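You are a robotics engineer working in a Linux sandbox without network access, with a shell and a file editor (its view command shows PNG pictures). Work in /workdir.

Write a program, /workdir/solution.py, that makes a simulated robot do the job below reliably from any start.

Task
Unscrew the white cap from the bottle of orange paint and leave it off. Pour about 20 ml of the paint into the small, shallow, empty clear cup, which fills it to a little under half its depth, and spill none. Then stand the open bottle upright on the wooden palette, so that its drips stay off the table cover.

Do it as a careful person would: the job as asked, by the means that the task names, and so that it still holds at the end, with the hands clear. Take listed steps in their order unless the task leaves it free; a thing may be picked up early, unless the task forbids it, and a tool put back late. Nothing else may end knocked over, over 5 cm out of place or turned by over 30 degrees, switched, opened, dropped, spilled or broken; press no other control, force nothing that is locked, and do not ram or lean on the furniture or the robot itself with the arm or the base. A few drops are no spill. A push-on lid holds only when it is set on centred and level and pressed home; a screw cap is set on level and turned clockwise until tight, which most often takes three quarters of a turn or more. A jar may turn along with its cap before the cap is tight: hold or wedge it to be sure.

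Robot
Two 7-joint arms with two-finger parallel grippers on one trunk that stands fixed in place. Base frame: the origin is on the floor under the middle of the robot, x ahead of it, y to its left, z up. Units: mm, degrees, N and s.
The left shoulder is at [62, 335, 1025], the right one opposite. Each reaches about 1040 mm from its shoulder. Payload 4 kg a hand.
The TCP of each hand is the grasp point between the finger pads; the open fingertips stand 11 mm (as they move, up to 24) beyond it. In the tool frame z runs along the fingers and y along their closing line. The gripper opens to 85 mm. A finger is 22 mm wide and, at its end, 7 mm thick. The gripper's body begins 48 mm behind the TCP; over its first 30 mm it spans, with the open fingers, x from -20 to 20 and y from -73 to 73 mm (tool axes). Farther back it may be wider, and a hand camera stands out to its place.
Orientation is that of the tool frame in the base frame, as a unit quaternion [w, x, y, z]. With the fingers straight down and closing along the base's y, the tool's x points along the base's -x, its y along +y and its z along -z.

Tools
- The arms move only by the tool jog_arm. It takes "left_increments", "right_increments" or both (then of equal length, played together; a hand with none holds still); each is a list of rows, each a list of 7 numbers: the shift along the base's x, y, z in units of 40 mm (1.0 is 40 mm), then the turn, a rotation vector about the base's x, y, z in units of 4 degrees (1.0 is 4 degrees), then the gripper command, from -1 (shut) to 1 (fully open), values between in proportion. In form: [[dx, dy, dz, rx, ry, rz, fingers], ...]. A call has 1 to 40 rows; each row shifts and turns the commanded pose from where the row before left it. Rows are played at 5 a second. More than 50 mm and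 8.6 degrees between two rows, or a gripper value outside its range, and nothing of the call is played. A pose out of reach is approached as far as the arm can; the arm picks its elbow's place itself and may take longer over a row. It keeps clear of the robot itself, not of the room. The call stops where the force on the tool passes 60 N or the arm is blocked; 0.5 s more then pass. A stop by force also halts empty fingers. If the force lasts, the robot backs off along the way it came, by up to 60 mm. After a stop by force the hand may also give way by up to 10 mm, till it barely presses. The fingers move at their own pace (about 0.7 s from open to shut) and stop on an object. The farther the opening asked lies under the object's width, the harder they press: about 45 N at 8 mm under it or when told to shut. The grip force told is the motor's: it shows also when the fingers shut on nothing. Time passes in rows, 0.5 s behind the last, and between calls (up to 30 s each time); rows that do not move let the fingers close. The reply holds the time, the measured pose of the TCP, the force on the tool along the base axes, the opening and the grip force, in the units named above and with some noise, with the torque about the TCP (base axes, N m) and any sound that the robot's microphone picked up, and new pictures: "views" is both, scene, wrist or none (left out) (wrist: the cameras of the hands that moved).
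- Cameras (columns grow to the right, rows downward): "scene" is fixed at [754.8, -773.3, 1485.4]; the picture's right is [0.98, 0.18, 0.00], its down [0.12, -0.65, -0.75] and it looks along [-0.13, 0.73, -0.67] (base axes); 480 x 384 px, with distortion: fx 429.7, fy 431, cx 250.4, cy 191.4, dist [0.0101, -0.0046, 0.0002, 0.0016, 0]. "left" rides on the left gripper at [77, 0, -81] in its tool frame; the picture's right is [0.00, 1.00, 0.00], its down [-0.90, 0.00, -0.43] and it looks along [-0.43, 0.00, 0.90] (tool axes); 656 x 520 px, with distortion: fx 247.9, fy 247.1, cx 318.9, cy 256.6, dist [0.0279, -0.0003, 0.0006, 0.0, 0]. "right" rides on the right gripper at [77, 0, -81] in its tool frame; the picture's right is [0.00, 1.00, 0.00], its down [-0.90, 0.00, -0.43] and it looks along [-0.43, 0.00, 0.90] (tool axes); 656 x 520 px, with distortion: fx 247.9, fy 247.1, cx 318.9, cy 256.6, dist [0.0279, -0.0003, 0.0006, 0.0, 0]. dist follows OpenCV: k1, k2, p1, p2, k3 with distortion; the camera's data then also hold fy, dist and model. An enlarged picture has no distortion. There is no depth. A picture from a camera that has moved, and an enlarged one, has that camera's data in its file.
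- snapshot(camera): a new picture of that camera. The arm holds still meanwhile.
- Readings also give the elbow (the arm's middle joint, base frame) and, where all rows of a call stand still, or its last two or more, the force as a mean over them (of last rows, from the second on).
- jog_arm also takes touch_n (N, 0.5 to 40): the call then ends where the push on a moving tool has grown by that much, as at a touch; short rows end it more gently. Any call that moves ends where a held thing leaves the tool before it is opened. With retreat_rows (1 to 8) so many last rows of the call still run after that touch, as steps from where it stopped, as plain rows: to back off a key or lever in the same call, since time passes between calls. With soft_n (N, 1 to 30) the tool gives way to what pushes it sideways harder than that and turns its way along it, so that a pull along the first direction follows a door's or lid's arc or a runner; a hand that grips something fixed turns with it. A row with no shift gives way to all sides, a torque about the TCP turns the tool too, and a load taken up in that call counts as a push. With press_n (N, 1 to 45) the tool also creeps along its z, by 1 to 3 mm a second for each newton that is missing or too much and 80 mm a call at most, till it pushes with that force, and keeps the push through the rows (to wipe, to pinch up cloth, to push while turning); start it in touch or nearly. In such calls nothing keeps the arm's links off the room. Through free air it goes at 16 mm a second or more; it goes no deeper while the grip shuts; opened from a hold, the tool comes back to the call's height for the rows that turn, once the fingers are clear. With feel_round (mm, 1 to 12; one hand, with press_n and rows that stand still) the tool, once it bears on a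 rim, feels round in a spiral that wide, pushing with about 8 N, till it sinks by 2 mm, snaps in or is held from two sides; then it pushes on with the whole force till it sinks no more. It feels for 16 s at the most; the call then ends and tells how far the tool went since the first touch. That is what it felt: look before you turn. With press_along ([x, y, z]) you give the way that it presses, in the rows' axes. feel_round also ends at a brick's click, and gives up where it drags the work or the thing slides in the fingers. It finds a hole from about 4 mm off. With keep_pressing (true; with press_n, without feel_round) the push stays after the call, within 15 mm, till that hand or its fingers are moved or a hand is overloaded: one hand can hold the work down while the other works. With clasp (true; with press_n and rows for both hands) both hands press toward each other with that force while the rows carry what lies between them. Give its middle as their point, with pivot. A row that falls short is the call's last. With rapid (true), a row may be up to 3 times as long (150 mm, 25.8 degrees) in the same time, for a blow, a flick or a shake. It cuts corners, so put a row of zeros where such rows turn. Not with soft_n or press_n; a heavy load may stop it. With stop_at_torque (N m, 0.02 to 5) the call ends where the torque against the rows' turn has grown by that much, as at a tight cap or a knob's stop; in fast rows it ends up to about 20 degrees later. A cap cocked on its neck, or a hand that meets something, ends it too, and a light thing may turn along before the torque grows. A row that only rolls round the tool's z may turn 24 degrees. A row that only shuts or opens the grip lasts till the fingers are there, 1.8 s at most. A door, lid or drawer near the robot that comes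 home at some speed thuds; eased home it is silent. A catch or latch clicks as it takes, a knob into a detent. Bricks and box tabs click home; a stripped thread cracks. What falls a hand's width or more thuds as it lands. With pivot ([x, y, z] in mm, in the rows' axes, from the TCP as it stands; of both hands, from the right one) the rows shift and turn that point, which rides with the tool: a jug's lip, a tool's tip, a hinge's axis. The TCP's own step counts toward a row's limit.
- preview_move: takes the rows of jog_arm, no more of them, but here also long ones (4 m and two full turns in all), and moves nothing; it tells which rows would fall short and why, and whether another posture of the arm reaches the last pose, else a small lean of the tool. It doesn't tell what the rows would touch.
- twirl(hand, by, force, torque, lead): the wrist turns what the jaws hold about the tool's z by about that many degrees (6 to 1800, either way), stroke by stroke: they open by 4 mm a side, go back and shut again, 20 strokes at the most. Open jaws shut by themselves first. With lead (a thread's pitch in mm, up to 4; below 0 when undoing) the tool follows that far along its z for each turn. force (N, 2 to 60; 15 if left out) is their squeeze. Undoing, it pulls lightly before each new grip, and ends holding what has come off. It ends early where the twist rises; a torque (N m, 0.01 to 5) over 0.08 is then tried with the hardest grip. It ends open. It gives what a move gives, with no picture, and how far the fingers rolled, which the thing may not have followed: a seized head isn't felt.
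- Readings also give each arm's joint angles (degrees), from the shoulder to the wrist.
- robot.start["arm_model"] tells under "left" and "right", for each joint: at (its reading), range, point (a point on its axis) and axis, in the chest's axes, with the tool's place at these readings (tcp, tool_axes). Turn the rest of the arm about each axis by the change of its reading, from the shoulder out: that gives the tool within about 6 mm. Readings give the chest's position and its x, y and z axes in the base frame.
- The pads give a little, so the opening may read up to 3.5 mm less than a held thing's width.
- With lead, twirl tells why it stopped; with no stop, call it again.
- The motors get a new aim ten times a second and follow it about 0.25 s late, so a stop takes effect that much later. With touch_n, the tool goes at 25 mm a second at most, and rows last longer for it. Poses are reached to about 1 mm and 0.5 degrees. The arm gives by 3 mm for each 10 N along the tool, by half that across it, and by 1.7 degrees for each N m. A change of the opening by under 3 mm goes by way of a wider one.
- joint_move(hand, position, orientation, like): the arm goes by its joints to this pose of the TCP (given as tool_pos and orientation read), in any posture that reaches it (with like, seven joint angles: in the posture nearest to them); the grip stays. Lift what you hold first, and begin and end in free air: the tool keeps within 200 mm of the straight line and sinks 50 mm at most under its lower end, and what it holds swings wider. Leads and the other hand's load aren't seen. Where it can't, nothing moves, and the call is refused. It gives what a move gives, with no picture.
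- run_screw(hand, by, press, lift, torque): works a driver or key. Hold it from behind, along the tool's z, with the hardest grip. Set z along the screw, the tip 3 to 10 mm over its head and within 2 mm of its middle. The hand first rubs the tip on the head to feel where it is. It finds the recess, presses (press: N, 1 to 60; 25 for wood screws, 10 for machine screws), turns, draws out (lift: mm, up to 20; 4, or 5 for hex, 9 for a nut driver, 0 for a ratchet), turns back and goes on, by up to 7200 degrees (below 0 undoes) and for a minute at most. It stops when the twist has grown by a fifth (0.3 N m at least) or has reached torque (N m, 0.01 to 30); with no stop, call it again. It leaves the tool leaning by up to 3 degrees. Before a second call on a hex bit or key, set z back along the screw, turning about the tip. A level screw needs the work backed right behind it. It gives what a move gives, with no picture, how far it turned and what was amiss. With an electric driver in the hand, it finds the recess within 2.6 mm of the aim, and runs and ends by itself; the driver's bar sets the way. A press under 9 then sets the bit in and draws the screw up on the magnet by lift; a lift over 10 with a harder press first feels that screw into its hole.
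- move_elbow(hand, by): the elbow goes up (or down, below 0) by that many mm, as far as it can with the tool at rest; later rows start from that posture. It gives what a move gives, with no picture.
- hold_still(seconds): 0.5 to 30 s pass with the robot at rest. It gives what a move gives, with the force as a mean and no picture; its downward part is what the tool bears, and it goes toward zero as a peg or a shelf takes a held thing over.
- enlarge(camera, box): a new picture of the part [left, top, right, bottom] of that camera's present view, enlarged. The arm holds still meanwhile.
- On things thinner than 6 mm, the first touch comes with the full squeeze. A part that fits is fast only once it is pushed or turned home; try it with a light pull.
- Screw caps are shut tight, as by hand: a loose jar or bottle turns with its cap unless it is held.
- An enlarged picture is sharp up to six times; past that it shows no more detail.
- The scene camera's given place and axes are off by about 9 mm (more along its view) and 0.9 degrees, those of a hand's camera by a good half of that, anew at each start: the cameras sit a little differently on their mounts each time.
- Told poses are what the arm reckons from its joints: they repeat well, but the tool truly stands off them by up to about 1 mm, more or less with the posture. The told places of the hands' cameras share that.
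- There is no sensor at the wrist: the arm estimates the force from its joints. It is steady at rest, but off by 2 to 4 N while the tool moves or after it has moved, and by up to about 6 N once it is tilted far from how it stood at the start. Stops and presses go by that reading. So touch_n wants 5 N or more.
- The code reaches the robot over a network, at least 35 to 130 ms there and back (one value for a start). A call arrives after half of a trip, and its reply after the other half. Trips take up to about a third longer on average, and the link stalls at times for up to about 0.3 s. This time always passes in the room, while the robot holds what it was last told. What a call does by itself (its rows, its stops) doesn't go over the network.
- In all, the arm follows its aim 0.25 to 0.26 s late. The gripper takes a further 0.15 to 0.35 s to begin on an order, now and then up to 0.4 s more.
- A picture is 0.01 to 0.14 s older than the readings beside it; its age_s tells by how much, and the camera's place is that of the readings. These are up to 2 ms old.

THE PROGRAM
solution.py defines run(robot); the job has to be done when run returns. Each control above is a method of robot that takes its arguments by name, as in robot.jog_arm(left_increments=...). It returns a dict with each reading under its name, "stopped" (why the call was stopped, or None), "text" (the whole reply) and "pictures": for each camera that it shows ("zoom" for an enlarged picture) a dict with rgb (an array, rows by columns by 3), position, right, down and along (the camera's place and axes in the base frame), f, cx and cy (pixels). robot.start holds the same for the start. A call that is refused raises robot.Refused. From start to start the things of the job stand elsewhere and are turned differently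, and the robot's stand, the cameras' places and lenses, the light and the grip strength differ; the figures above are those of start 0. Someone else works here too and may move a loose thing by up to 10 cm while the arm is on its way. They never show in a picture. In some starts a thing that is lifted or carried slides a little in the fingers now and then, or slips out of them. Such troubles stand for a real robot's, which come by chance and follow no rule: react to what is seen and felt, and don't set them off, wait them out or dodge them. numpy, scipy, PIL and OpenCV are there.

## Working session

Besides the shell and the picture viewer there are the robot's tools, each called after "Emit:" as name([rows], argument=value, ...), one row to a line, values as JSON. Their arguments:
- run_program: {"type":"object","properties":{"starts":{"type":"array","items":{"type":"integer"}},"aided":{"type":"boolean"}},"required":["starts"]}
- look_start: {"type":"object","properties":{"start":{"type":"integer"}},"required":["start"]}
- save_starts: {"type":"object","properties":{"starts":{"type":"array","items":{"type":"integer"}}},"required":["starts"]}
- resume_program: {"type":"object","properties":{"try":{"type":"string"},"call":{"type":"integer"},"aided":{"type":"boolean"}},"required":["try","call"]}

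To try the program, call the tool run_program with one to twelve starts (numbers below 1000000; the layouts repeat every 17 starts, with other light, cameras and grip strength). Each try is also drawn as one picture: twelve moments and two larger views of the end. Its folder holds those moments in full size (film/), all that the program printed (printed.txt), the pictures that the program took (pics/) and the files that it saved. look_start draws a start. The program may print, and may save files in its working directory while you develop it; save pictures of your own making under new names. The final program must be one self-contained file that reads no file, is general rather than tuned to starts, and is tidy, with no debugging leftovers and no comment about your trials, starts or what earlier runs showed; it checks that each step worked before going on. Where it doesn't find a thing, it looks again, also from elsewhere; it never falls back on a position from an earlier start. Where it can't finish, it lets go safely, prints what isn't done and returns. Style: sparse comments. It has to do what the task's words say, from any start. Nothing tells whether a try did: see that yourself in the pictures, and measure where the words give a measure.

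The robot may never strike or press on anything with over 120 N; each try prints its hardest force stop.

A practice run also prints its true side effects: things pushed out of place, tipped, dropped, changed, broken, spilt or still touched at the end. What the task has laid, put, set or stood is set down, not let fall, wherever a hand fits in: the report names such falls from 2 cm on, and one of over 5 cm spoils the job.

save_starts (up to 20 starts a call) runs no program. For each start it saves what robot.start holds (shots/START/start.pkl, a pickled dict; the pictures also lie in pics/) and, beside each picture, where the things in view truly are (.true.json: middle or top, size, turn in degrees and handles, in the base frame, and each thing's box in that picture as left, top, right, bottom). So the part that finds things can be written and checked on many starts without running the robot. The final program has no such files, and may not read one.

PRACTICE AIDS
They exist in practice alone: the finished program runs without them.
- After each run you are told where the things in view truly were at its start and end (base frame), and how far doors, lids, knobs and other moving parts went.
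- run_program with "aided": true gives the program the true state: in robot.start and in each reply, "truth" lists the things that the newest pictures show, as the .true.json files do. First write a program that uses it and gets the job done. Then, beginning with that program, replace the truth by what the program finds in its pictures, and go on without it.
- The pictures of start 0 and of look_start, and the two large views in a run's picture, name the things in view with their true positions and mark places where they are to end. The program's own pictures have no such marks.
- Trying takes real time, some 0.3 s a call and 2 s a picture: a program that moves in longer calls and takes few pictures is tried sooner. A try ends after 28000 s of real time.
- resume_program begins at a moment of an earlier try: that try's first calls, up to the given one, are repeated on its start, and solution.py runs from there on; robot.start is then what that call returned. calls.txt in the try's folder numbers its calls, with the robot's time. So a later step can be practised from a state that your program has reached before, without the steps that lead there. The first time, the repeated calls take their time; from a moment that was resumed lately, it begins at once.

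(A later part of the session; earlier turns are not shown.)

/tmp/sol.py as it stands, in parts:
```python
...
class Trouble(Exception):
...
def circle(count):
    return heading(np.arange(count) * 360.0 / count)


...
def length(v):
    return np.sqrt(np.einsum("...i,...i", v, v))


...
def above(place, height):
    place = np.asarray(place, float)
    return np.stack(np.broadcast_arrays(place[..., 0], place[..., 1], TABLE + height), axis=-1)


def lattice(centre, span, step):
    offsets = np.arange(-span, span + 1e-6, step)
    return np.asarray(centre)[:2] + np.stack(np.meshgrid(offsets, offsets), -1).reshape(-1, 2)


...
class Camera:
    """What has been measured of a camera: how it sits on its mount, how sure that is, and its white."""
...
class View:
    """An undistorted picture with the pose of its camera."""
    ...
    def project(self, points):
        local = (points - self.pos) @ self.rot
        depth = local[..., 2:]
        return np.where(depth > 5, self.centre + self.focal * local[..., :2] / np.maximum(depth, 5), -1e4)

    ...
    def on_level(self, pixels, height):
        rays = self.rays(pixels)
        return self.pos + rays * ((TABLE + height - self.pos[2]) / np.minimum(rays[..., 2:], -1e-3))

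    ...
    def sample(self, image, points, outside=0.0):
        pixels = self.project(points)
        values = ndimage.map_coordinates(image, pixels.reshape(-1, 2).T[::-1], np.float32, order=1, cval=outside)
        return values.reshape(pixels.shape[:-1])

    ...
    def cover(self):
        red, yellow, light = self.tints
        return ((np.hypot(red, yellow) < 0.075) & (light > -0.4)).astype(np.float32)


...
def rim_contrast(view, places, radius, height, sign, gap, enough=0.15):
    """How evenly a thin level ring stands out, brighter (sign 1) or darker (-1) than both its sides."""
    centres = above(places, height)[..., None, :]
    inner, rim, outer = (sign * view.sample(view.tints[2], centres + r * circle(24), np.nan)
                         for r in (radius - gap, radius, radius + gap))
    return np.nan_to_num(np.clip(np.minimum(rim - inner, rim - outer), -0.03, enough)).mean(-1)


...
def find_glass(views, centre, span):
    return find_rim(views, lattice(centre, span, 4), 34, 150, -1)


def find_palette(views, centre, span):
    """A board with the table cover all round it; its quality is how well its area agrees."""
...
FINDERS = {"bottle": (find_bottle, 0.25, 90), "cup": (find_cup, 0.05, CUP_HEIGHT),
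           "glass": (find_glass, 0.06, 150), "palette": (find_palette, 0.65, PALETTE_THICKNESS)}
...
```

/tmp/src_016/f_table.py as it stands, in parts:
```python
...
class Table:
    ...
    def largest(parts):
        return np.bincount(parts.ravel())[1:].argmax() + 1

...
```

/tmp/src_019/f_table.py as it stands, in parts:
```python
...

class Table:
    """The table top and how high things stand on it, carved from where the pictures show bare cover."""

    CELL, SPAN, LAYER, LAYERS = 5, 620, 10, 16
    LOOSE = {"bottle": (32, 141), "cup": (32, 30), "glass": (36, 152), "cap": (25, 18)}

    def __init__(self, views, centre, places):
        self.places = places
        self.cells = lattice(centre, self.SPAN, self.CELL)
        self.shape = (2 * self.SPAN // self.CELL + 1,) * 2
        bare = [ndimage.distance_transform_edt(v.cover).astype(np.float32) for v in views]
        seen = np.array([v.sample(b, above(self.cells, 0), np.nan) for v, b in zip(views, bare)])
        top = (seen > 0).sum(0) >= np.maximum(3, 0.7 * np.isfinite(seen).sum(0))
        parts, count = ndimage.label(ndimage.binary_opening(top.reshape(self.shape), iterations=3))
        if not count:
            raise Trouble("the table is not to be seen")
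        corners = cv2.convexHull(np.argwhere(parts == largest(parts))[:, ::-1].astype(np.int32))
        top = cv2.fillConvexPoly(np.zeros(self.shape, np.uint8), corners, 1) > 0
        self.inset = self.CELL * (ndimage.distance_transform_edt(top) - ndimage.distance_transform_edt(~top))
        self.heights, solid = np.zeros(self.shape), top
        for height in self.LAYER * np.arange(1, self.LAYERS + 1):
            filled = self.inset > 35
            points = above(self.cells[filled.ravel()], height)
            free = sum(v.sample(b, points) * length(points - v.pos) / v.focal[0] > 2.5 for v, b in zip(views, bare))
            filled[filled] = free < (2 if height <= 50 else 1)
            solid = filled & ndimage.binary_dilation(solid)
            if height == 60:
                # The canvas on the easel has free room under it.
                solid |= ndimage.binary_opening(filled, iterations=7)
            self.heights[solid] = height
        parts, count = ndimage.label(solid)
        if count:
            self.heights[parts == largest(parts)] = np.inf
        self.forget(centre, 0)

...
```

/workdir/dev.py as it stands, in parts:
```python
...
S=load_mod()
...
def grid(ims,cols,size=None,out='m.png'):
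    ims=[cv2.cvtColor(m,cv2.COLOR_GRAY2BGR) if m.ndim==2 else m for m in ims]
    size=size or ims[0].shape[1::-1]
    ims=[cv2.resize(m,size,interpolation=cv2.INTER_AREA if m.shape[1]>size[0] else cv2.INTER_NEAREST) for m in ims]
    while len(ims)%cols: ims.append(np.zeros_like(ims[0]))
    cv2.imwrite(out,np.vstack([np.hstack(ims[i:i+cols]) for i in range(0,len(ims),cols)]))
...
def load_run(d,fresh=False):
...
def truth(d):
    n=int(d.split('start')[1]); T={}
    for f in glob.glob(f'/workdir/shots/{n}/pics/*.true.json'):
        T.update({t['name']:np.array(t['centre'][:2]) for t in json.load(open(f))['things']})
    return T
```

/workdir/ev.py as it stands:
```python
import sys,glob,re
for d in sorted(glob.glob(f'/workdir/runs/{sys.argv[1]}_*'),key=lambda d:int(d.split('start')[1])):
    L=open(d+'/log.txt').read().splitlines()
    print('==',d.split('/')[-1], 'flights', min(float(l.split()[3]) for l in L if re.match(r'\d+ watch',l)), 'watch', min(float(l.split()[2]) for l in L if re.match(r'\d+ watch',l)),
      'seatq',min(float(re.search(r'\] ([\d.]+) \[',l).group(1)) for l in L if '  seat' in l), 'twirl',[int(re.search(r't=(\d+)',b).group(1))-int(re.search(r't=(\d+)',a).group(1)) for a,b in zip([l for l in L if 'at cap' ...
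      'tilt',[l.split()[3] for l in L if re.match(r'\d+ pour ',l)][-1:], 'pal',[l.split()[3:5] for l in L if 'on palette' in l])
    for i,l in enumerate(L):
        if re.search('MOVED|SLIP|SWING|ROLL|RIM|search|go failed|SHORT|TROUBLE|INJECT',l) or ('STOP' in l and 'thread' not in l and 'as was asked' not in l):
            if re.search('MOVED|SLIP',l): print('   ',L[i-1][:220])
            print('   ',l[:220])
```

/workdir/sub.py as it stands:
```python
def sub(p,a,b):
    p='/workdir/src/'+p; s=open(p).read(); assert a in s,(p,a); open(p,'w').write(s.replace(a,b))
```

View /workdir/runs/022_start3009/film.png

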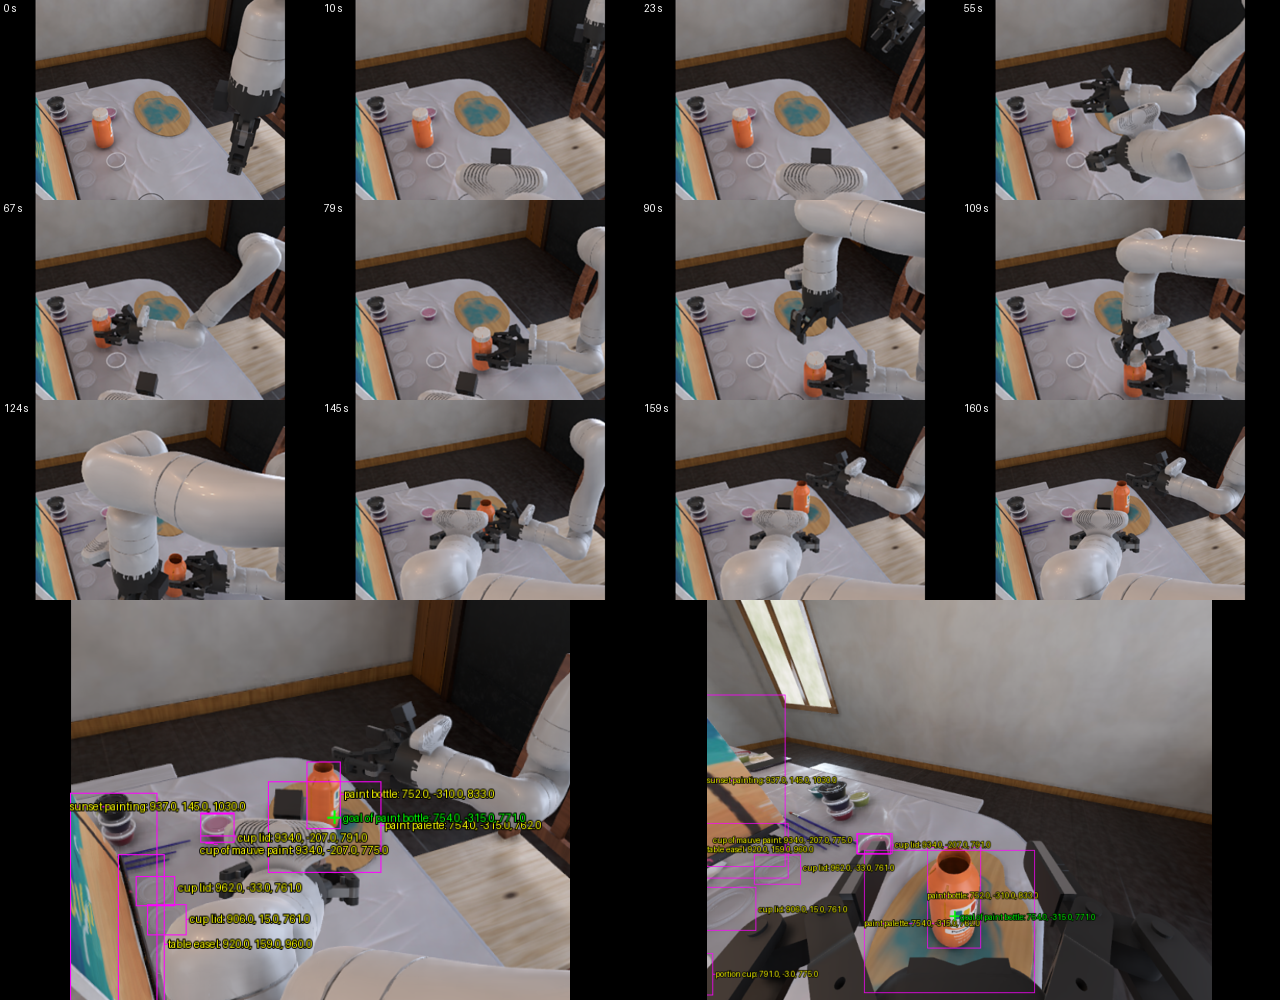

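```bash
cd /workdir && cut -c1-330 runs/022_start3009/log.txt | grep -v -E "  seat|relook (cup|palette)" | head -90; python3 ev.py 022
```

```text
7 fingers [2.1, -3.5, 9.4] 0.36
7 survey [l t=10 p=[ 499.  294. 1090.] j=[111. -52.  77.  93.  26.  72.  44.] F=[-2. -2. -2.] op=85.1 ez=1289]
14 fingers [-2.2, -2.6, -1.9] 0.37
14 survey [r t=23 p=[ 499. -366. 1089.] j=[147.  -2. 176. 108. -38.  56.  77.] F=[ 1.  0. -0.] op=85.1 ez=1445]
15 found bottle [880.2, -78.0] 0.56
15 found cup [790.7, -2.6] 0.13
15 found glass [990.3, -10.9] 0.01
15 found palette [752.7, -310.1] 1.00
16 staged [r t=49 p=[ 799.  -67. 1090.] j=[ 26.  39.   1.  97. -23. -42.  16.] F=[ 4. -2.  0.] op=85.1 ez=1350] [l t=49 p=[ 499.  293. 1090.] j=[-19.  15.   1.  91. -36.  79. 102.] F=[ 1. -2. -2.] op=85.1 ez=1431]
16 watch 49.58 40.00
17 fly [l t=52 p=[ 607.  126. 1044.] j=[ -1.  16. -13. 112. -75.  18.  93.] F=[-1. -3. -1.] op=85.1 ez=1430]
18 fly [r t=55 p=[806. -91. 984.] j=[ 22.  51.  -0. 100. -15. -56.   8.] F=[ 2. -2. -0.] op=85.1 ez=1290]
20   relook bottle [879.6, -79.2] 0.52 1.35
23   relook bottle [880.6, -78.1] 0.67 1.58
26   relook bottle [880.1, -78.7] 0.64 0.84
30 closed [r t=64 p=[876. -80. 834.] j=[ 21.  74.   1.  79. -13. -57.   5.] F=[ 3. -2.  1.] op=60.0 ez=1144] [0.0, 0.3, -0.1, -0.0]
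31 route [[880.1, -78.7, 10.0], [791.5, -116.5, 10.0], [683.5, -80.5, 10.0], [587.5, 15.5, 10.0]]
31 watch 49.58 40.00
32 fly [l t=67 p=[ 546.  281. 1035.] j=[-24.  29.  -6.  88. -42.  77. 114.] F=[-1. -1. -2.] op=85.1 ez=1395]
62 set down [r t=86 p=[584.  14. 834.] j=[ 43.  70. -13. 116. -38. -96.   6.] F=[ 1. -3.  3.] op=60.0 ez=1170]
63 fly [l t=90 p=[ 588.   15. 1000.] j=[35. 46. 12. 46. -9. 89.  5.] F=[-1. -2.  1.] op=85.1 ez=1318]
67 at cap [l t=97 p=[589.  16. 905.] j=[ 14.  55. -44.  57.  35.  79. 120.] F=[-3. -1. -1.] op=70.4 ez=1270]
68 STOP twirl it has come off its thread and is still held
68 twirl [l t=109 p=[588.  13. 914.] j=[  42.   49.   26.   58.  -20.   77. -159.] F=[-1. -0. -2.] op=48.8 ez=1297]
70 open 1.00
73 fly [l t=118 p=[ 588.  244. 1000.] j=[-13.  39. -43.  69.  26.  81. -18.] F=[-2. -2.  1.] op=48.8 ez=1354]
74 STOP jog_arm stopped in row 6 (left hand): the force on the tool passed its limit at 91 N (the readings are from after the stop); the commanded pose is now the measured one
74 go failed [l t=120 p=[594. 242. 924.] j=[-15.  43. -43.  78.  28.  68. -19.] F=[-1.  2.  5.] op=48.8 ez=1336] [587.5, 243.5, 791.0] time: 119.9
left_tool_pos: [593.7, 241.6, 923.7]
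left_orientation: [0.024, 0.995, -0.093, 0.016]
left_force: [-0.6, 2.0, 4.8]
left_torque: [-0.26, -0.07, 0.12]
left_opening: 48.8
left_grasp_force: 48.7
left_joint angles: [-15.4, 43.0, -43.3, 78.3, 27.8, 67.5, -18.9]
left_elbow: [331.9, 412.0, 1335.9
74 TROUBLE e} hand did not get where it should: {stopped or 'out of reach'}")
<run_path>.Trouble: the left hand did not get where it should: stopped in row 6 (left hand): the force on the tool passed its limit at 91 N (the readings are from after the stop); the commanded pose is now the measured one

76 fly [l t=124 p=[ 588.  242. 1000.] j=[-12.  39. -43.  69.  26.  81. -18.] F=[ 0. -2. -0.] op=48.8 ez=1354]
77 STOP jog_arm stopped in row 7 (left hand): the force on the tool passed its limit at 89 N (the readings are from after the stop); the commanded pose is now the measured one
77 go failed [l t=126 p=[595. 242. 889.] j=[-16.  45. -42.  82.  29.  61. -20.] F=[-2. -2. -1.] op=48.8 ez=1327] [587.5, 243.5, 791.0] time: 125.9
left_tool_pos: [595.0, 241.8, 888.9]
left_orientation: [0.029, 0.995, -0.089, 0.026]
left_force: [-1.7, -2.5, -1.1]
left_torque: [0.31, -0.24, 0.08]
left_opening: 48.8
left_grasp_force: 49.1
left_joint angles: [-15.6, 44.6, -42.0, 82.5, 29.4, 60.8, -20.4]
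left_elbow: [340.1, 415.0, 1327.
77 route [[587.5, 15.5, 10.0], [752.7, -310.1, -20.0]]
77 watch 49.58 40.00
80 fly [l t=135 p=[ 626.  103. 1053.] j=[-23.  36. -32.  89. -50.  50. 103.] F=[-2. -0. -2.] op=48.8 ez=1366]
111 on palette 65.03 0.00
113 set down [r t=153 p=[ 750. -308.  838.] j=[ 16.  68.  -2. 106. -38. -81.   5.] F=[ 2. -2.  3.] op=60.0 ez=1182]
118 standing [757.7, -311.1] 0.54
121 on palette 120.92 0.00
== 022_start2004 flights 40.0 watch 49.58 seatq 0.41 twirl [29] tilt ['82.20'] pal [['99.39', '0.00'], ['130.70', '0.00']]
== 022_start3001 flights 40.0 watch 48.33 seatq 0.37 twirl [12] tilt ['82.20'] pal [['94.86', '0.00'], ['145.00', '0.55']]
== 022_start3002 flights 40.0 watch 38.5 seatq 0.5 twirl [27] tilt ['81.80'] pal [['64.36', '0.00'], ['127.97', '0.00']]
== 022_start3003 flights 40.0 watch 48.33 seatq 0.34 twirl [28] tilt ['81.40'] pal [['137.05', '0.00'], ['130.03', '0.00']]
== 022_start3004 flights 40.0 watch 48.33 seatq 0.42 twirl [28] tilt ['81.40'] pal [['109.83', '0.00'], ['142.70', '0.00']]
== 022_start3005 flights 40.0 watch 48.33 seatq 0.48 twirl [29] tilt ['81.80'] pal [['101.65', '0.00'], ['136.85', '0.00']]
== 022_start3006 flights 40.0 watch 46.83 seatq 0.38 twirl [12] tilt ['81.80'] pal [['70.32', '0.00'], ['84.27', '0.00']]
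    19 search palette [596.2, -183.9] 0.99
== 022_start3007 flights 40.0 watch 49.58 seatq 0.42 twirl [29] tilt ['81.60'] pal [['116.61', '0.00'], ['148.35', '0.00']]
== 022_start3008 flights 40.0 watch 47.08 seatq 0.5 twirl [29] tilt ['81.80'] pal [['72.84', '0.00'], ['133.96', '0.00']]
== 022_start3009 flights 40.0 watch 49.58 seatq 0.43 twirl [12] tilt [] pal [['65.03', '0.00'], ['120.92', '0.00']]
    74 STOP jog_arm stopped in row 6 (left hand): the force on the tool passed its limit at 91 N (the readings are from after the stop); the commanded pose is now the measured one
    74 go failed [l t=120 p=[594. 242. 924.] j=[-15.  43. -43.  78.  28.  68. -19.] F=[-1.  2.  5.] op=48.8 ez=1336] [587.5, 243.5, 791.0] time: 119.9
    74 TROUBLE e} hand did not get where it should: {stopped or 'out of reach'}")
    77 STOP jog_arm stopped in row 7 (left hand): the force on the tool passed its limit at 89 N (the readings are from after the stop); the commanded pose is now the measured one
    77 go failed [l t=126 p=[595. 242. 889.] j=[-16.  45. -42.  82.  29.  61. -20.] F=[-2. -2. -1.] op=48.8 ez=1327] [587.5, 243.5, 791.0] time: 125.9
== 022_start3010 flights 40.0 watch 29.39 seatq 0.51 twirl [12] tilt ['81.80'] pal [['92.66', '0.00'], ['147.32', '0.00']]
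== 022_start3011 flights 40.0 watch 47.08 seatq 0.48 twirl [11] tilt ['81.80'] pal [['75.04', '0.00'], ['127.23', '0.00']]
```

Emit:
save_starts(starts=[3001,3002,3003,3004,3005,3006,3007,3008,3009,3010,3011])

```text
shots/3001: start.pkl, pics/000_scene.true.json, pics/000_right.true.json, pics/000_left.true.json
shots/3002: start.pkl, pics/000_scene.true.json, pics/000_right.true.json, pics/000_left.true.json
shots/3003: start.pkl, pics/000_scene.true.json, pics/000_right.true.json, pics/000_left.true.json
shots/3004: start.pkl, pics/000_scene.true.json, pics/000_right.true.json, pics/000_left.true.json
shots/3005: start.pkl, pics/000_scene.true.json, pics/000_right.true.json, pics/000_left.true.json
shots/3006: start.pkl, pics/000_scene.true.json, pics/000_right.true.json, pics/000_left.true.json
shots/3007: start.pkl, pics/000_scene.true.json, pics/000_right.true.json, pics/000_left.true.json
shots/3008: start.pkl, pics/000_scene.true.json, pics/000_right.true.json, pics/000_left.true.json
shots/3009: start.pkl, pics/000_scene.true.json, pics/000_right.true.json, pics/000_left.true.json
shots/3010: start.pkl, pics/000_scene.true.json, pics/000_right.true.json, pics/000_left.true.json
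shots/3011: start.pkl, pics/000_scene.true.json, pics/000_right.true.json, pics/000_left.true.json
```

```bash
cd /workdir && grep -h "found" runs/022_start3006/log.txt; for d in runs/01[5-9]_* runs/022_*; do echo -n "$(basename $d) "; grep -h -E "^[0-9]+ found" $d/log.txt | awk '{printf "%s ", $6}'; echo; done | column -c 200; cat > t34.py <<'EOF'
from dev import *
for d in ('/workdir/runs/022_start3009','/workdir/runs/022_start3006'):
    views,cams=load_run(d,True)
    T=truth(d)
    sv=list(views.values())[:9]
    focus=views['000_scene'].on_level(views['000_scene'].centre,40)
    print(d,'focus',focus,{k:T[k] for k in T if k in('white wine glass','paint palette')})
    g=T['white wine glass']
    print([ (k,round(float(S.rim_contrast(v,g,34,150,-1,5)),3)) for k,v in list(views.items())[:9]])
    print(S.find_glass(sv,g,20), S.find_glass(sv,focus,450))
    print(S.find_palette(sv,T['paint palette'],20), S.find_palette(sv,focus,450))
    if '3009' in d:
        ims=[]
        for v in sv:
            im=v.rgb[...,::-1].copy()
            for p in v.project(S.above(g,150)+40*S.circle(12)): cv2.circle(im,tuple(int(x) for x in p),1,(0,255,0),-1)
            ims.append(im)
        grid(ims,3,(560,444))
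EOF
python3 t34.py
```

```text
15 found bottle [798.3, -53.0] 0.50
15 found cup [502.1, 40.4] 0.09
15 found glass [555.9, 213.6] 0.10
15 found palette [938.7, 347.7] -0.06
/workdir/runs/022_start3009 focus [ 749. -346.  800.] {'paint palette': array([ 754., -315.]), 'white wine glass': array([592., 178.])}
[('000_left', 0.044), ('000_right', 0.098), ('000_scene', 0.038), ('004_left', 0.074), ('006_left', 0.093), ('008_left', 0.089), ('013_right', 0.057), ('015_right', 0.0), ('018_right', 0.013)]
(array([591.5, 178.5]), np.float64(0.08825651705265045)) (array([928.6,   7.8]), np.float64(0.00782829406671226))
(array([ 753.1, -310.2]), 0.9906250000000001) (array([ 752.6, -309.8]), 0.9921875)
/workdir/runs/022_start3006 focus [648.2 115.3 800. ] {'paint palette': array([ 600., -189.]), 'white wine glass': array([556., 213.])}
[('000_left', 0.094), ('000_right', 0.02), ('000_scene', 0.013), ('004_left', 0.098), ('006_left', 0.097), ('009_left', 0.101), ('013_right', 0.075), ('015_right', 0.025), ('018_right', 0.0)]
(array([555.8, 213.4]), np.float64(0.09557421207427978)) (array([555.7, 213.4]), np.float64(0.09558865427970886))
(array([ 596.6, -184. ]), 0.9937499999999999) (array([ 596.7, -184. ]), 0.9942708333333334)bash: column: command not found
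```

View /workdir/m.png

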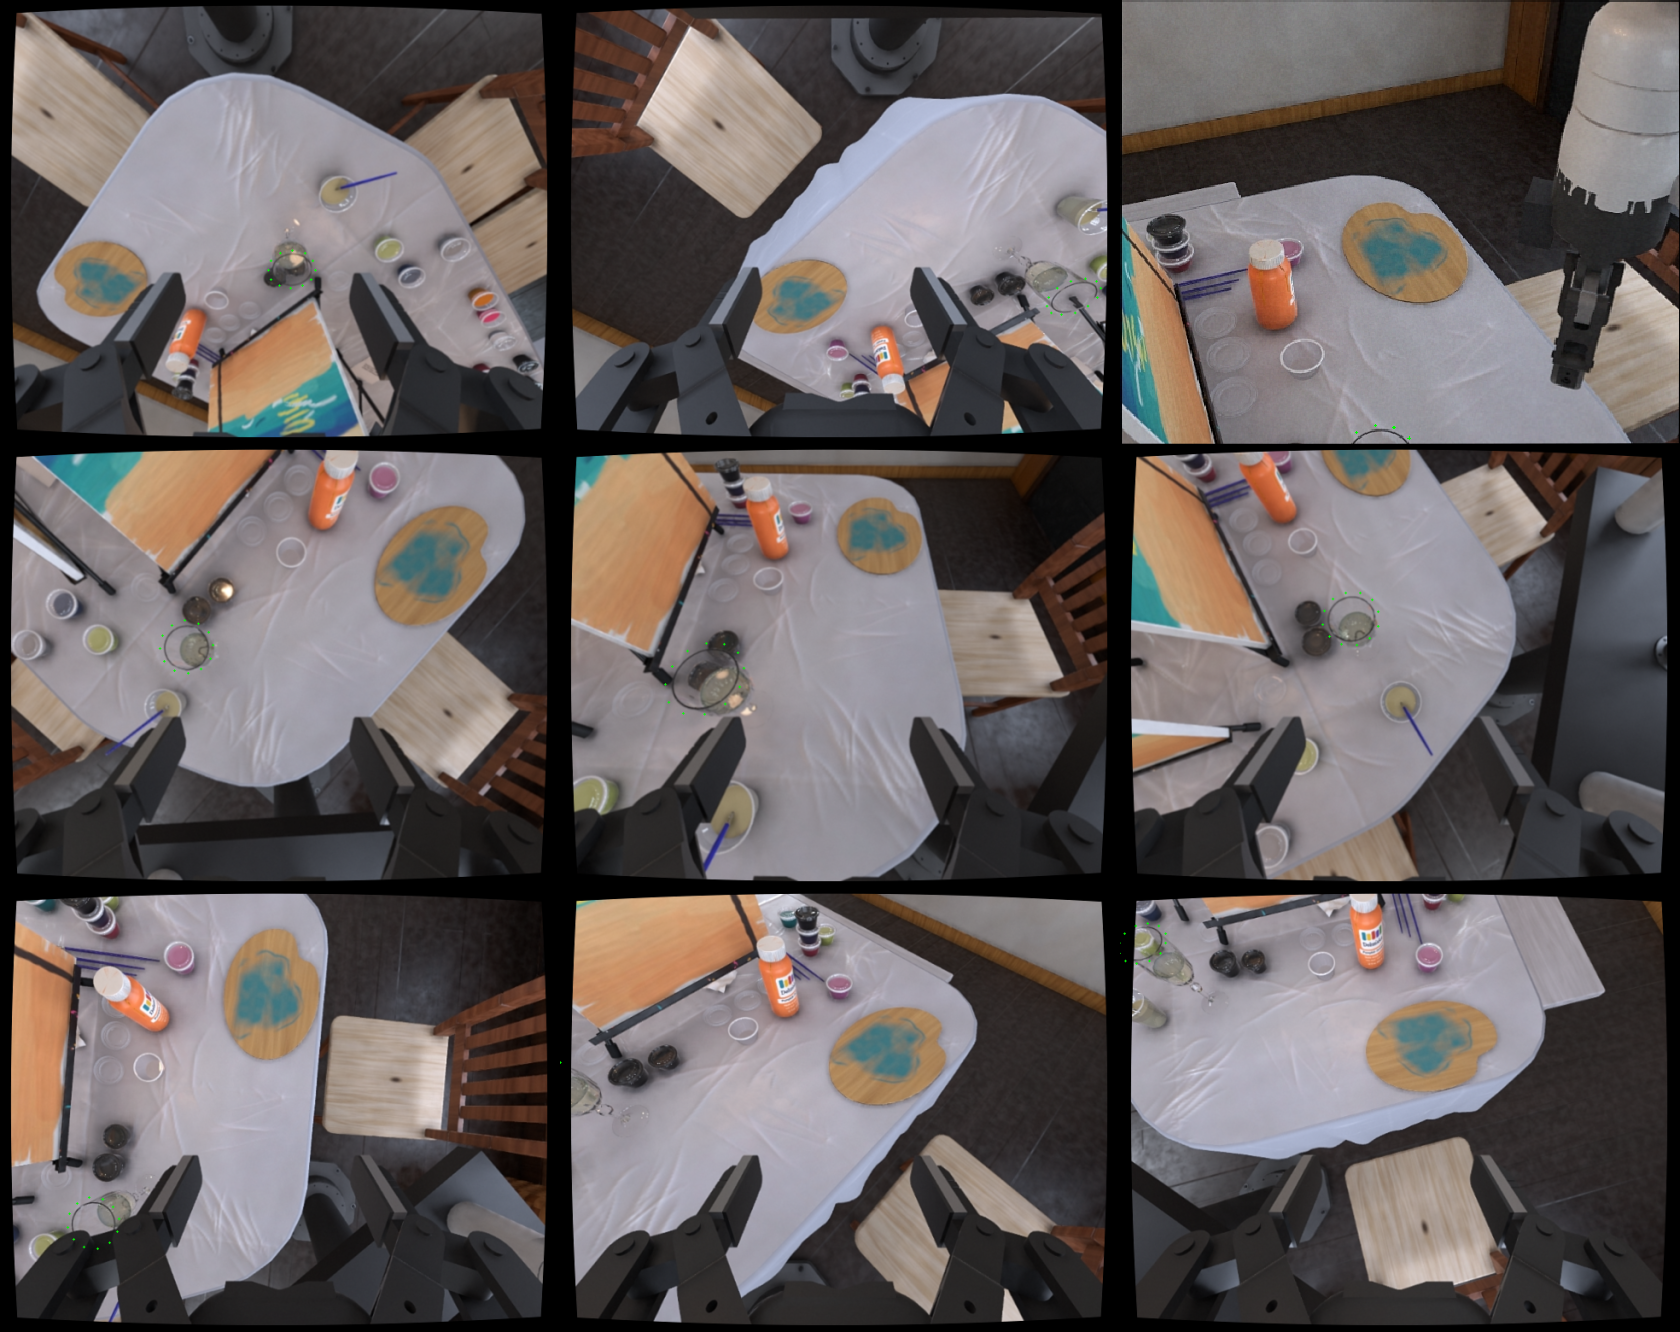

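```bash
cd /workdir && cat > t35.py <<'EOF'
from dev import *
rows={}
for f in sorted(glob.glob('/workdir/shots/*/start.pkl'),key=lambda f:int(f.split('/')[-2])):
    n=int(f.split('/')[-2]); st=pickle.load(open(f,'rb'))
    v=S.View(st['pictures']['scene'],S.Camera('scene')); focus=v.on_level(v.centre,40)[:2]
    mid=(np.array(st['left_tool_pos'])+st['right_tool_pos'])[:2]/2
    r=rows.setdefault(n%17,{'f':[],'m':[],'T':{}})
    r['f'].append(focus); r['m'].append(mid); r['T'].update(truth(f'start{n}'))
for k,r in sorted(rows.items()):
    P=np.array([r['T'][x] for x in ('paint bottle','portion cup','paint palette','white wine glass','round brush') if x in r['T']])
    f,m=np.array(r['f']),np.array(r['m'])
    print(k,len(P),'things x',P[:,0].min(),P[:,0].max(),'y',P[:,1].min(),P[:,1].max(),'| mid',m.min(0).round(),m.max(0).round(),'| focus',f.min(0).round(),f.max(0).round())
EOF
python3 t35.py
```

```text
0 5 things x 466.0 880.0 y -315.0 291.0 | mid [421. -76.] [454. -37.] | focus [ 616. -333.] [847. -17.]
1 5 things x 501.0 826.0 y -255.0 326.0 | mid [422. -27.] [466.  23.] | focus [630.  -6.] [653.  51.]
2 5 things x 501.0 806.0 y -255.0 326.0 | mid [420. -55.] [468.  -0.] | focus [566. -80.] [798.  91.]
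3 5 things x 501.0 774.0 y -308.0 326.0 | mid [427. -94.] [449. -45.] | focus [594. -46.] [804.  65.]
4 5 things x 467.0 806.0 y -255.0 326.0 | mid [430.  46.] [463.  64.] | focus [530. -55.] [605. -24.]
5 5 things x 537.0 841.0 y -290.0 291.0 | mid [406. -44.] [490. -36.] | focus [ 608. -148.] [671.  41.]
6 5 things x 466.0 771.0 y -290.0 291.0 | mid [421. -86.] [458. -33.] | focus [576. -45.] [721.  25.]
7 5 things x 440.0 666.0 y -750.0 -124.0 | mid [ 389. -307.] [ 412. -286.] | focus [ 357. -466.] [ 574. -402.]
8 5 things x 501.0 835.0 y -262.0 326.0 | mid [418. -93.] [427.  -5.] | focus [ 514. -121.] [600.  41.]
9 5 things x 537.0 933.0 y -290.0 291.0 | mid [ 427. -116.] [448. -37.] | focus [ 667. -111.] [725.  76.]
10 5 things x 366.0 594.0 y -702.0 -74.0 | mid [ 382. -286.] [ 436. -263.] | focus [ 425. -408.] [ 521. -386.]
11 5 things x 422.0 648.0 y -689.0 -124.0 | mid [ 401. -323.] [ 401. -193.] | focus [ 229. -557.] [ 507. -433.]
12 5 things x 440.0 682.0 y -700.0 -74.0 | mid [ 426. -287.] [ 453. -248.] | focus [ 386. -462.] [ 470. -365.]
13 5 things x 537.0 818.0 y -332.0 291.0 | mid [457. -62.] [460. -27.] | focus [ 646. -135.] [719.  -1.]
14 5 things x 431.0 800.0 y -189.0 326.0 | mid [411. -47.] [492. -18.] | focus [470.  20.] [650. 107.]
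15 5 things x 572.0 849.0 y -276.0 326.0 | mid [421. -11.] [500.  34.] | focus [635. -64.] [675. -11.]
16 5 things x 501.0 806.0 y -255.0 326.0 | mid [413. -95.] [454. -38.] | focus [ 569. -149.] [692.  73.]
```

```bash
cd /workdir && python3 - <<'EOF'
from sub import sub
sub('f_table.py', '''class Table:
    """The table top and how high things stand on it, carved from where the pictures show bare cover."""
''', '''def table_top(views, cells):
    """The cells of a lattice that lie within the largest patch of bare cover."""
    seen = np.array([v.sample(v.cover, above(cells, 0), np.nan) for v in views])
    top = ((seen > 0).sum(0) >= np.maximum(3, 0.7 * np.isfinite(seen).sum(0))).reshape(int(np.sqrt(len(cells))), -1)
    parts, count = ndimage.label(ndimage.binary_opening(top, iterations=3))
    if not count:
        raise Trouble("the table is not to be seen")
    corners = cv2.convexHull(np.argwhere(parts == largest(parts))[:, ::-1].astype(np.int32))
    return cv2.fillConvexPoly(np.zeros(top.shape, np.uint8), corners, 1) > 0


def work_centre(views):
    """The middle of that part of the table which the arms can reach."""
    cells = lattice((0, 0), 1100, 8)
    return cells[table_top(views, cells).ravel() & (length(cells) < 1000)].mean(0)


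class Table:
    """The table top and how high things stand on it, carved from where the pictures show bare cover."""
''')
sub('f_table.py', '''        self.shape = (2 * self.SPAN // self.CELL + 1,) * 2
        bare = [ndimage.distance_transform_edt(v.cover).astype(np.float32) for v in views]
        seen = np.array([v.sample(b, above(self.cells, 0), np.nan) for v, b in zip(views, bare)])
        top = (seen > 0).sum(0) >= np.maximum(3, 0.7 * np.isfinite(seen).sum(0))
        parts, count = ndimage.label(ndimage.binary_opening(top.reshape(self.shape), iterations=3))
        if not count:
            raise Trouble("the table is not to be seen")
        corners = cv2.convexHull(np.argwhere(parts == largest(parts))[:, ::-1].astype(np.int32))
        top = cv2.fillConvexPoly(np.zeros(self.shape, np.uint8), corners, 1) > 0
''', '''        top = table_top(views, self.cells)
        self.shape = top.shape
        bare = [ndimage.distance_transform_edt(v.cover).astype(np.float32) for v in views]
''')
EOF
cat > t36.py <<'EOF'
from dev import *
from multiprocessing import Pool
NAMES={"bottle": "paint bottle", "cup": "portion cup", "glass": "white wine glass", "palette": "paint palette"}
LAY={}
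for f in glob.glob('/workdir/shots/*/start.pkl'):
    n=int(f.split('/')[-2]); LAY.setdefault(n%17,{}).update(truth(f'start{n}'))
def one(d):
    n=int(d.split('start')[1])
    views,cams=load_run(d); sv=list(views.values())[:9]
    T=LAY[n%17]; c=S.work_centre(sv)
    far=max(abs(T[x]-c).max() for x in [*NAMES.values(),'round brush'])
    s=f"{os.path.basename(d):16s} L{n%17:<2d} c={c.round()} far={far:.0f} "
    t=time.time(); bad=''
    for name,(f,enough,_) in S.FINDERS.items():
        p,q=f(sv,c,520); e=S.length(p-T[NAMES[name]]); s+=f" {name} {e:.0f}/{q:.3f}"
        if e>10 or q<enough: bad+=' <<< '+name
    return s+f" {time.time()-t:.0f}s"+bad
if __name__=='__main__':
    ds=sorted(sum([glob.glob(f'/workdir/runs/{k}_*') for k in sys.argv[1:]],[]))
    with Pool(2) as p:
        for s in p.imap(one,ds): print(s,flush=True)
EOF
export OMP_NUM_THREADS=1 OPENBLAS_NUM_THREADS=1; time python3 t36.py 015 016 020 022
```

```text
015_start1       L1  c=[699. 113.] far=368  bottle 1/0.594 cup 2/0.124 glass 2/0.101 palette 3/0.988 10s
015_start11      L11 c=[ 606. -401.] far=288  bottle 1/0.463 cup 0/0.096 glass 1/0.097 palette 6/0.994 10s
015_start12      L12 c=[ 605. -376.] far=324  bottle 0/0.548 cup 1/0.105 glass 2/0.094 palette 641/0.194 10s <<< palette
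015_start13      L13 c=[715.  63.] far=395  bottle 2/0.503 cup 1/0.110 glass 2/0.107 palette 4/0.981 10s
015_start14      L14 c=[659. -37.] far=363  bottle 1/0.579 cup 1/0.107 glass 2/0.107 palette 4/0.978 10s
015_start15      L15 c=[731.  73.] far=349  bottle 2/0.528 cup 2/0.105 glass 2/0.078 palette 5/0.980 10s
015_start27      L10 c=[ 594. -356.] far=346  bottle 1/0.496 cup 1/0.132 glass 2/0.105 palette 1/0.997 10s
015_start3       L3  c=[685.  37.] far=345  bottle 2/0.489 cup 3/0.107 glass 3/0.081 palette 6/0.980 10s
015_start36      L2  c=[696. 103.] far=358  bottle 2/0.470 cup 1/0.109 glass 3/0.100 palette 4/0.990 10s
015_start4       L4  c=[693. 104.] far=359  bottle 1/0.501 cup 1/0.127 glass 2/0.112 palette 3/0.986 11s
015_start6       L6  c=[677.  11.] far=301  bottle 1/0.539 cup 1/0.101 glass 1/0.077 palette 3/0.997 10s
015_start8       L8  c=[696.  97.] far=359  bottle 2/0.510 cup 2/0.087 glass 2/0.098 palette 5/0.988 10s
016_start100     L15 c=[728. 111.] far=387  bottle 1/0.535 cup 2/0.101 glass 2/0.093 palette 1/0.990 10s
016_start101     L16 c=[695.   1.] far=325  bottle 1/0.457 cup 1/0.110 glass 2/0.084 palette 2/0.987 10s
016_start102     L0  c=[684. -68.] far=359  bottle 1/0.478 cup 2/0.098 glass 1/0.091 palette 3/0.977 10s
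016_start103     L1  c=[699. 117.] far=372  bottle 2/0.524 cup 1/0.107 glass 0/0.100 palette 3/0.991 10s
016_start104     L2  c=[696.  88.] far=343  bottle 0/0.447 cup 0/0.122 glass 1/0.118 palette 604/0.000 10s <<< palette
016_start105     L3  c=[698. 105.] far=413  bottle 3/0.520 cup 2/0.119 glass 3/0.103 palette 3/0.984 10s
016_start106     L4  c=[694. 107.] far=362  bottle 1/0.446 cup 1/0.110 glass 1/0.099 palette 1/0.991 10s
016_start107     L5  c=[711.  55.] far=345  bottle 1/0.567 cup 2/0.093 glass 1/0.100 palette 4/0.986 10s
016_start108     L6  c=[677.  80.] far=370  bottle 0/0.484 cup 1/0.102 glass 1/0.086 palette 4/0.991 10s
016_start109     L7  c=[ 612. -390.] far=360  bottle 0/0.476 cup 1/0.125 glass 1/0.103 palette 3/0.997 10s
016_start110     L8  c=[697.  30.] far=296  bottle 2/0.501 cup 1/0.103 glass 2/0.076 palette 4/0.979 10s
016_start111     L9  c=[705. 130.] far=420  bottle 3/0.462 cup 2/0.104 glass 2/0.098 palette 3/0.980 10s
020_start2001    L12 c=[ 587. -386.] far=314  bottle 0/0.601 cup 0/0.122 glass 1/0.103 palette 3/0.991 10s
020_start2002    L13 c=[713.  97.] far=429  bottle 2/0.489 cup 1/0.120 glass 1/0.102 palette 3/0.983 10s
020_start2003    L14 c=[644. -13.] far=339  bottle 2/0.556 cup 1/0.090 glass 1/0.082 palette 634/0.201 10s <<< palette
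020_start2004    L15 c=[729. 121.] far=397  bottle 2/0.506 cup 2/0.095 glass 1/0.088 palette 5/0.982 10s
020_start2005    L16 c=[696.  32.] far=294  bottle 1/0.439 cup 0/0.107 glass 1/0.107 palette 2/0.988 10s
020_start2006    L0  c=[682. -61.] far=352  bottle 1/0.498 cup 1/0.125 glass 1/0.110 palette 5/0.991 10s
020_start2007    L1  c=[700. 116.] far=371  bottle 2/0.585 cup 2/0.116 glass 2/0.107 palette 5/0.988 10s
020_start2008    L2  c=[686.  81.] far=336  bottle 1/0.529 cup 2/0.116 glass 1/0.080 palette 3/0.987 10s
020_start2009    L3  c=[689.  83.] far=391  bottle 0/0.475 cup 0/0.111 glass 1/0.080 palette 4/0.985 10s
020_start2010    L4  c=[699.  84.] far=339  bottle 0/0.471 cup 1/0.122 glass 1/0.111 palette 4/0.993 10s
020_start2011    L5  c=[699.  77.] far=367  bottle 1/0.570 cup 2/0.093 glass 3/0.107 palette 2/0.989 10s
020_start2012    L6  c=[671.  63.] far=353  bottle 1/0.501 cup 1/0.122 glass 1/0.083 palette 3/0.991 10s
022_start2004    L15 c=[728. 126.] far=402  bottle 2/0.505 cup 1/0.095 glass 1/0.088 palette 5/0.980 10s
022_start3001    L9  c=[708.  75.] far=365  bottle 2/0.472 cup 1/0.098 glass 3/0.109 palette 5/0.993 10s
022_start3002    L10 c=[ 590. -363.] far=339  bottle 2/0.494 cup 1/0.112 glass 1/0.077 palette 3/0.996 10s
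022_start3003    L11 c=[ 602. -404.] far=285  bottle 2/0.465 cup 2/0.103 glass 2/0.099 palette 4/0.996 10s
022_start3004    L12 c=[ 604. -377.] far=323  bottle 0/0.531 cup 0/0.130 glass 1/0.113 palette 3/0.997 10s
022_start3005    L13 c=[700.  27.] far=359  bottle 1/0.511 cup 1/0.095 glass 1/0.103 palette 4/0.978 10s
022_start3006    L14 c=[663. 117.] far=306  bottle 2/0.496 cup 1/0.093 glass 0/0.096 palette 6/0.991 10s
022_start3007    L15 c=[729.  89.] far=365  bottle 1/0.505 cup 1/0.086 glass 1/0.062 palette 3/0.990 10s
022_start3008    L16 c=[698. 121.] far=376  bottle 2/0.504 cup 3/0.089 glass 3/0.086 palette 1/0.989 10s
022_start3009    L0  c=[681.   4.] far=319  bottle 1/0.556 cup 1/0.132 glass 1/0.088 palette 5/0.992 10s
022_start3010    L1  c=[696.  94.] far=349  bottle 1/0.581 cup 1/0.117 glass 0/0.099 palette 2/0.985 11s
022_start3011    L2  c=[700. 115.] far=370  bottle 1/0.426 cup 1/0.112 glass 2/0.085 palette 4/0.988 11s
real	4m55.734s
user	9m15.555s
sys	0m26.889s
```

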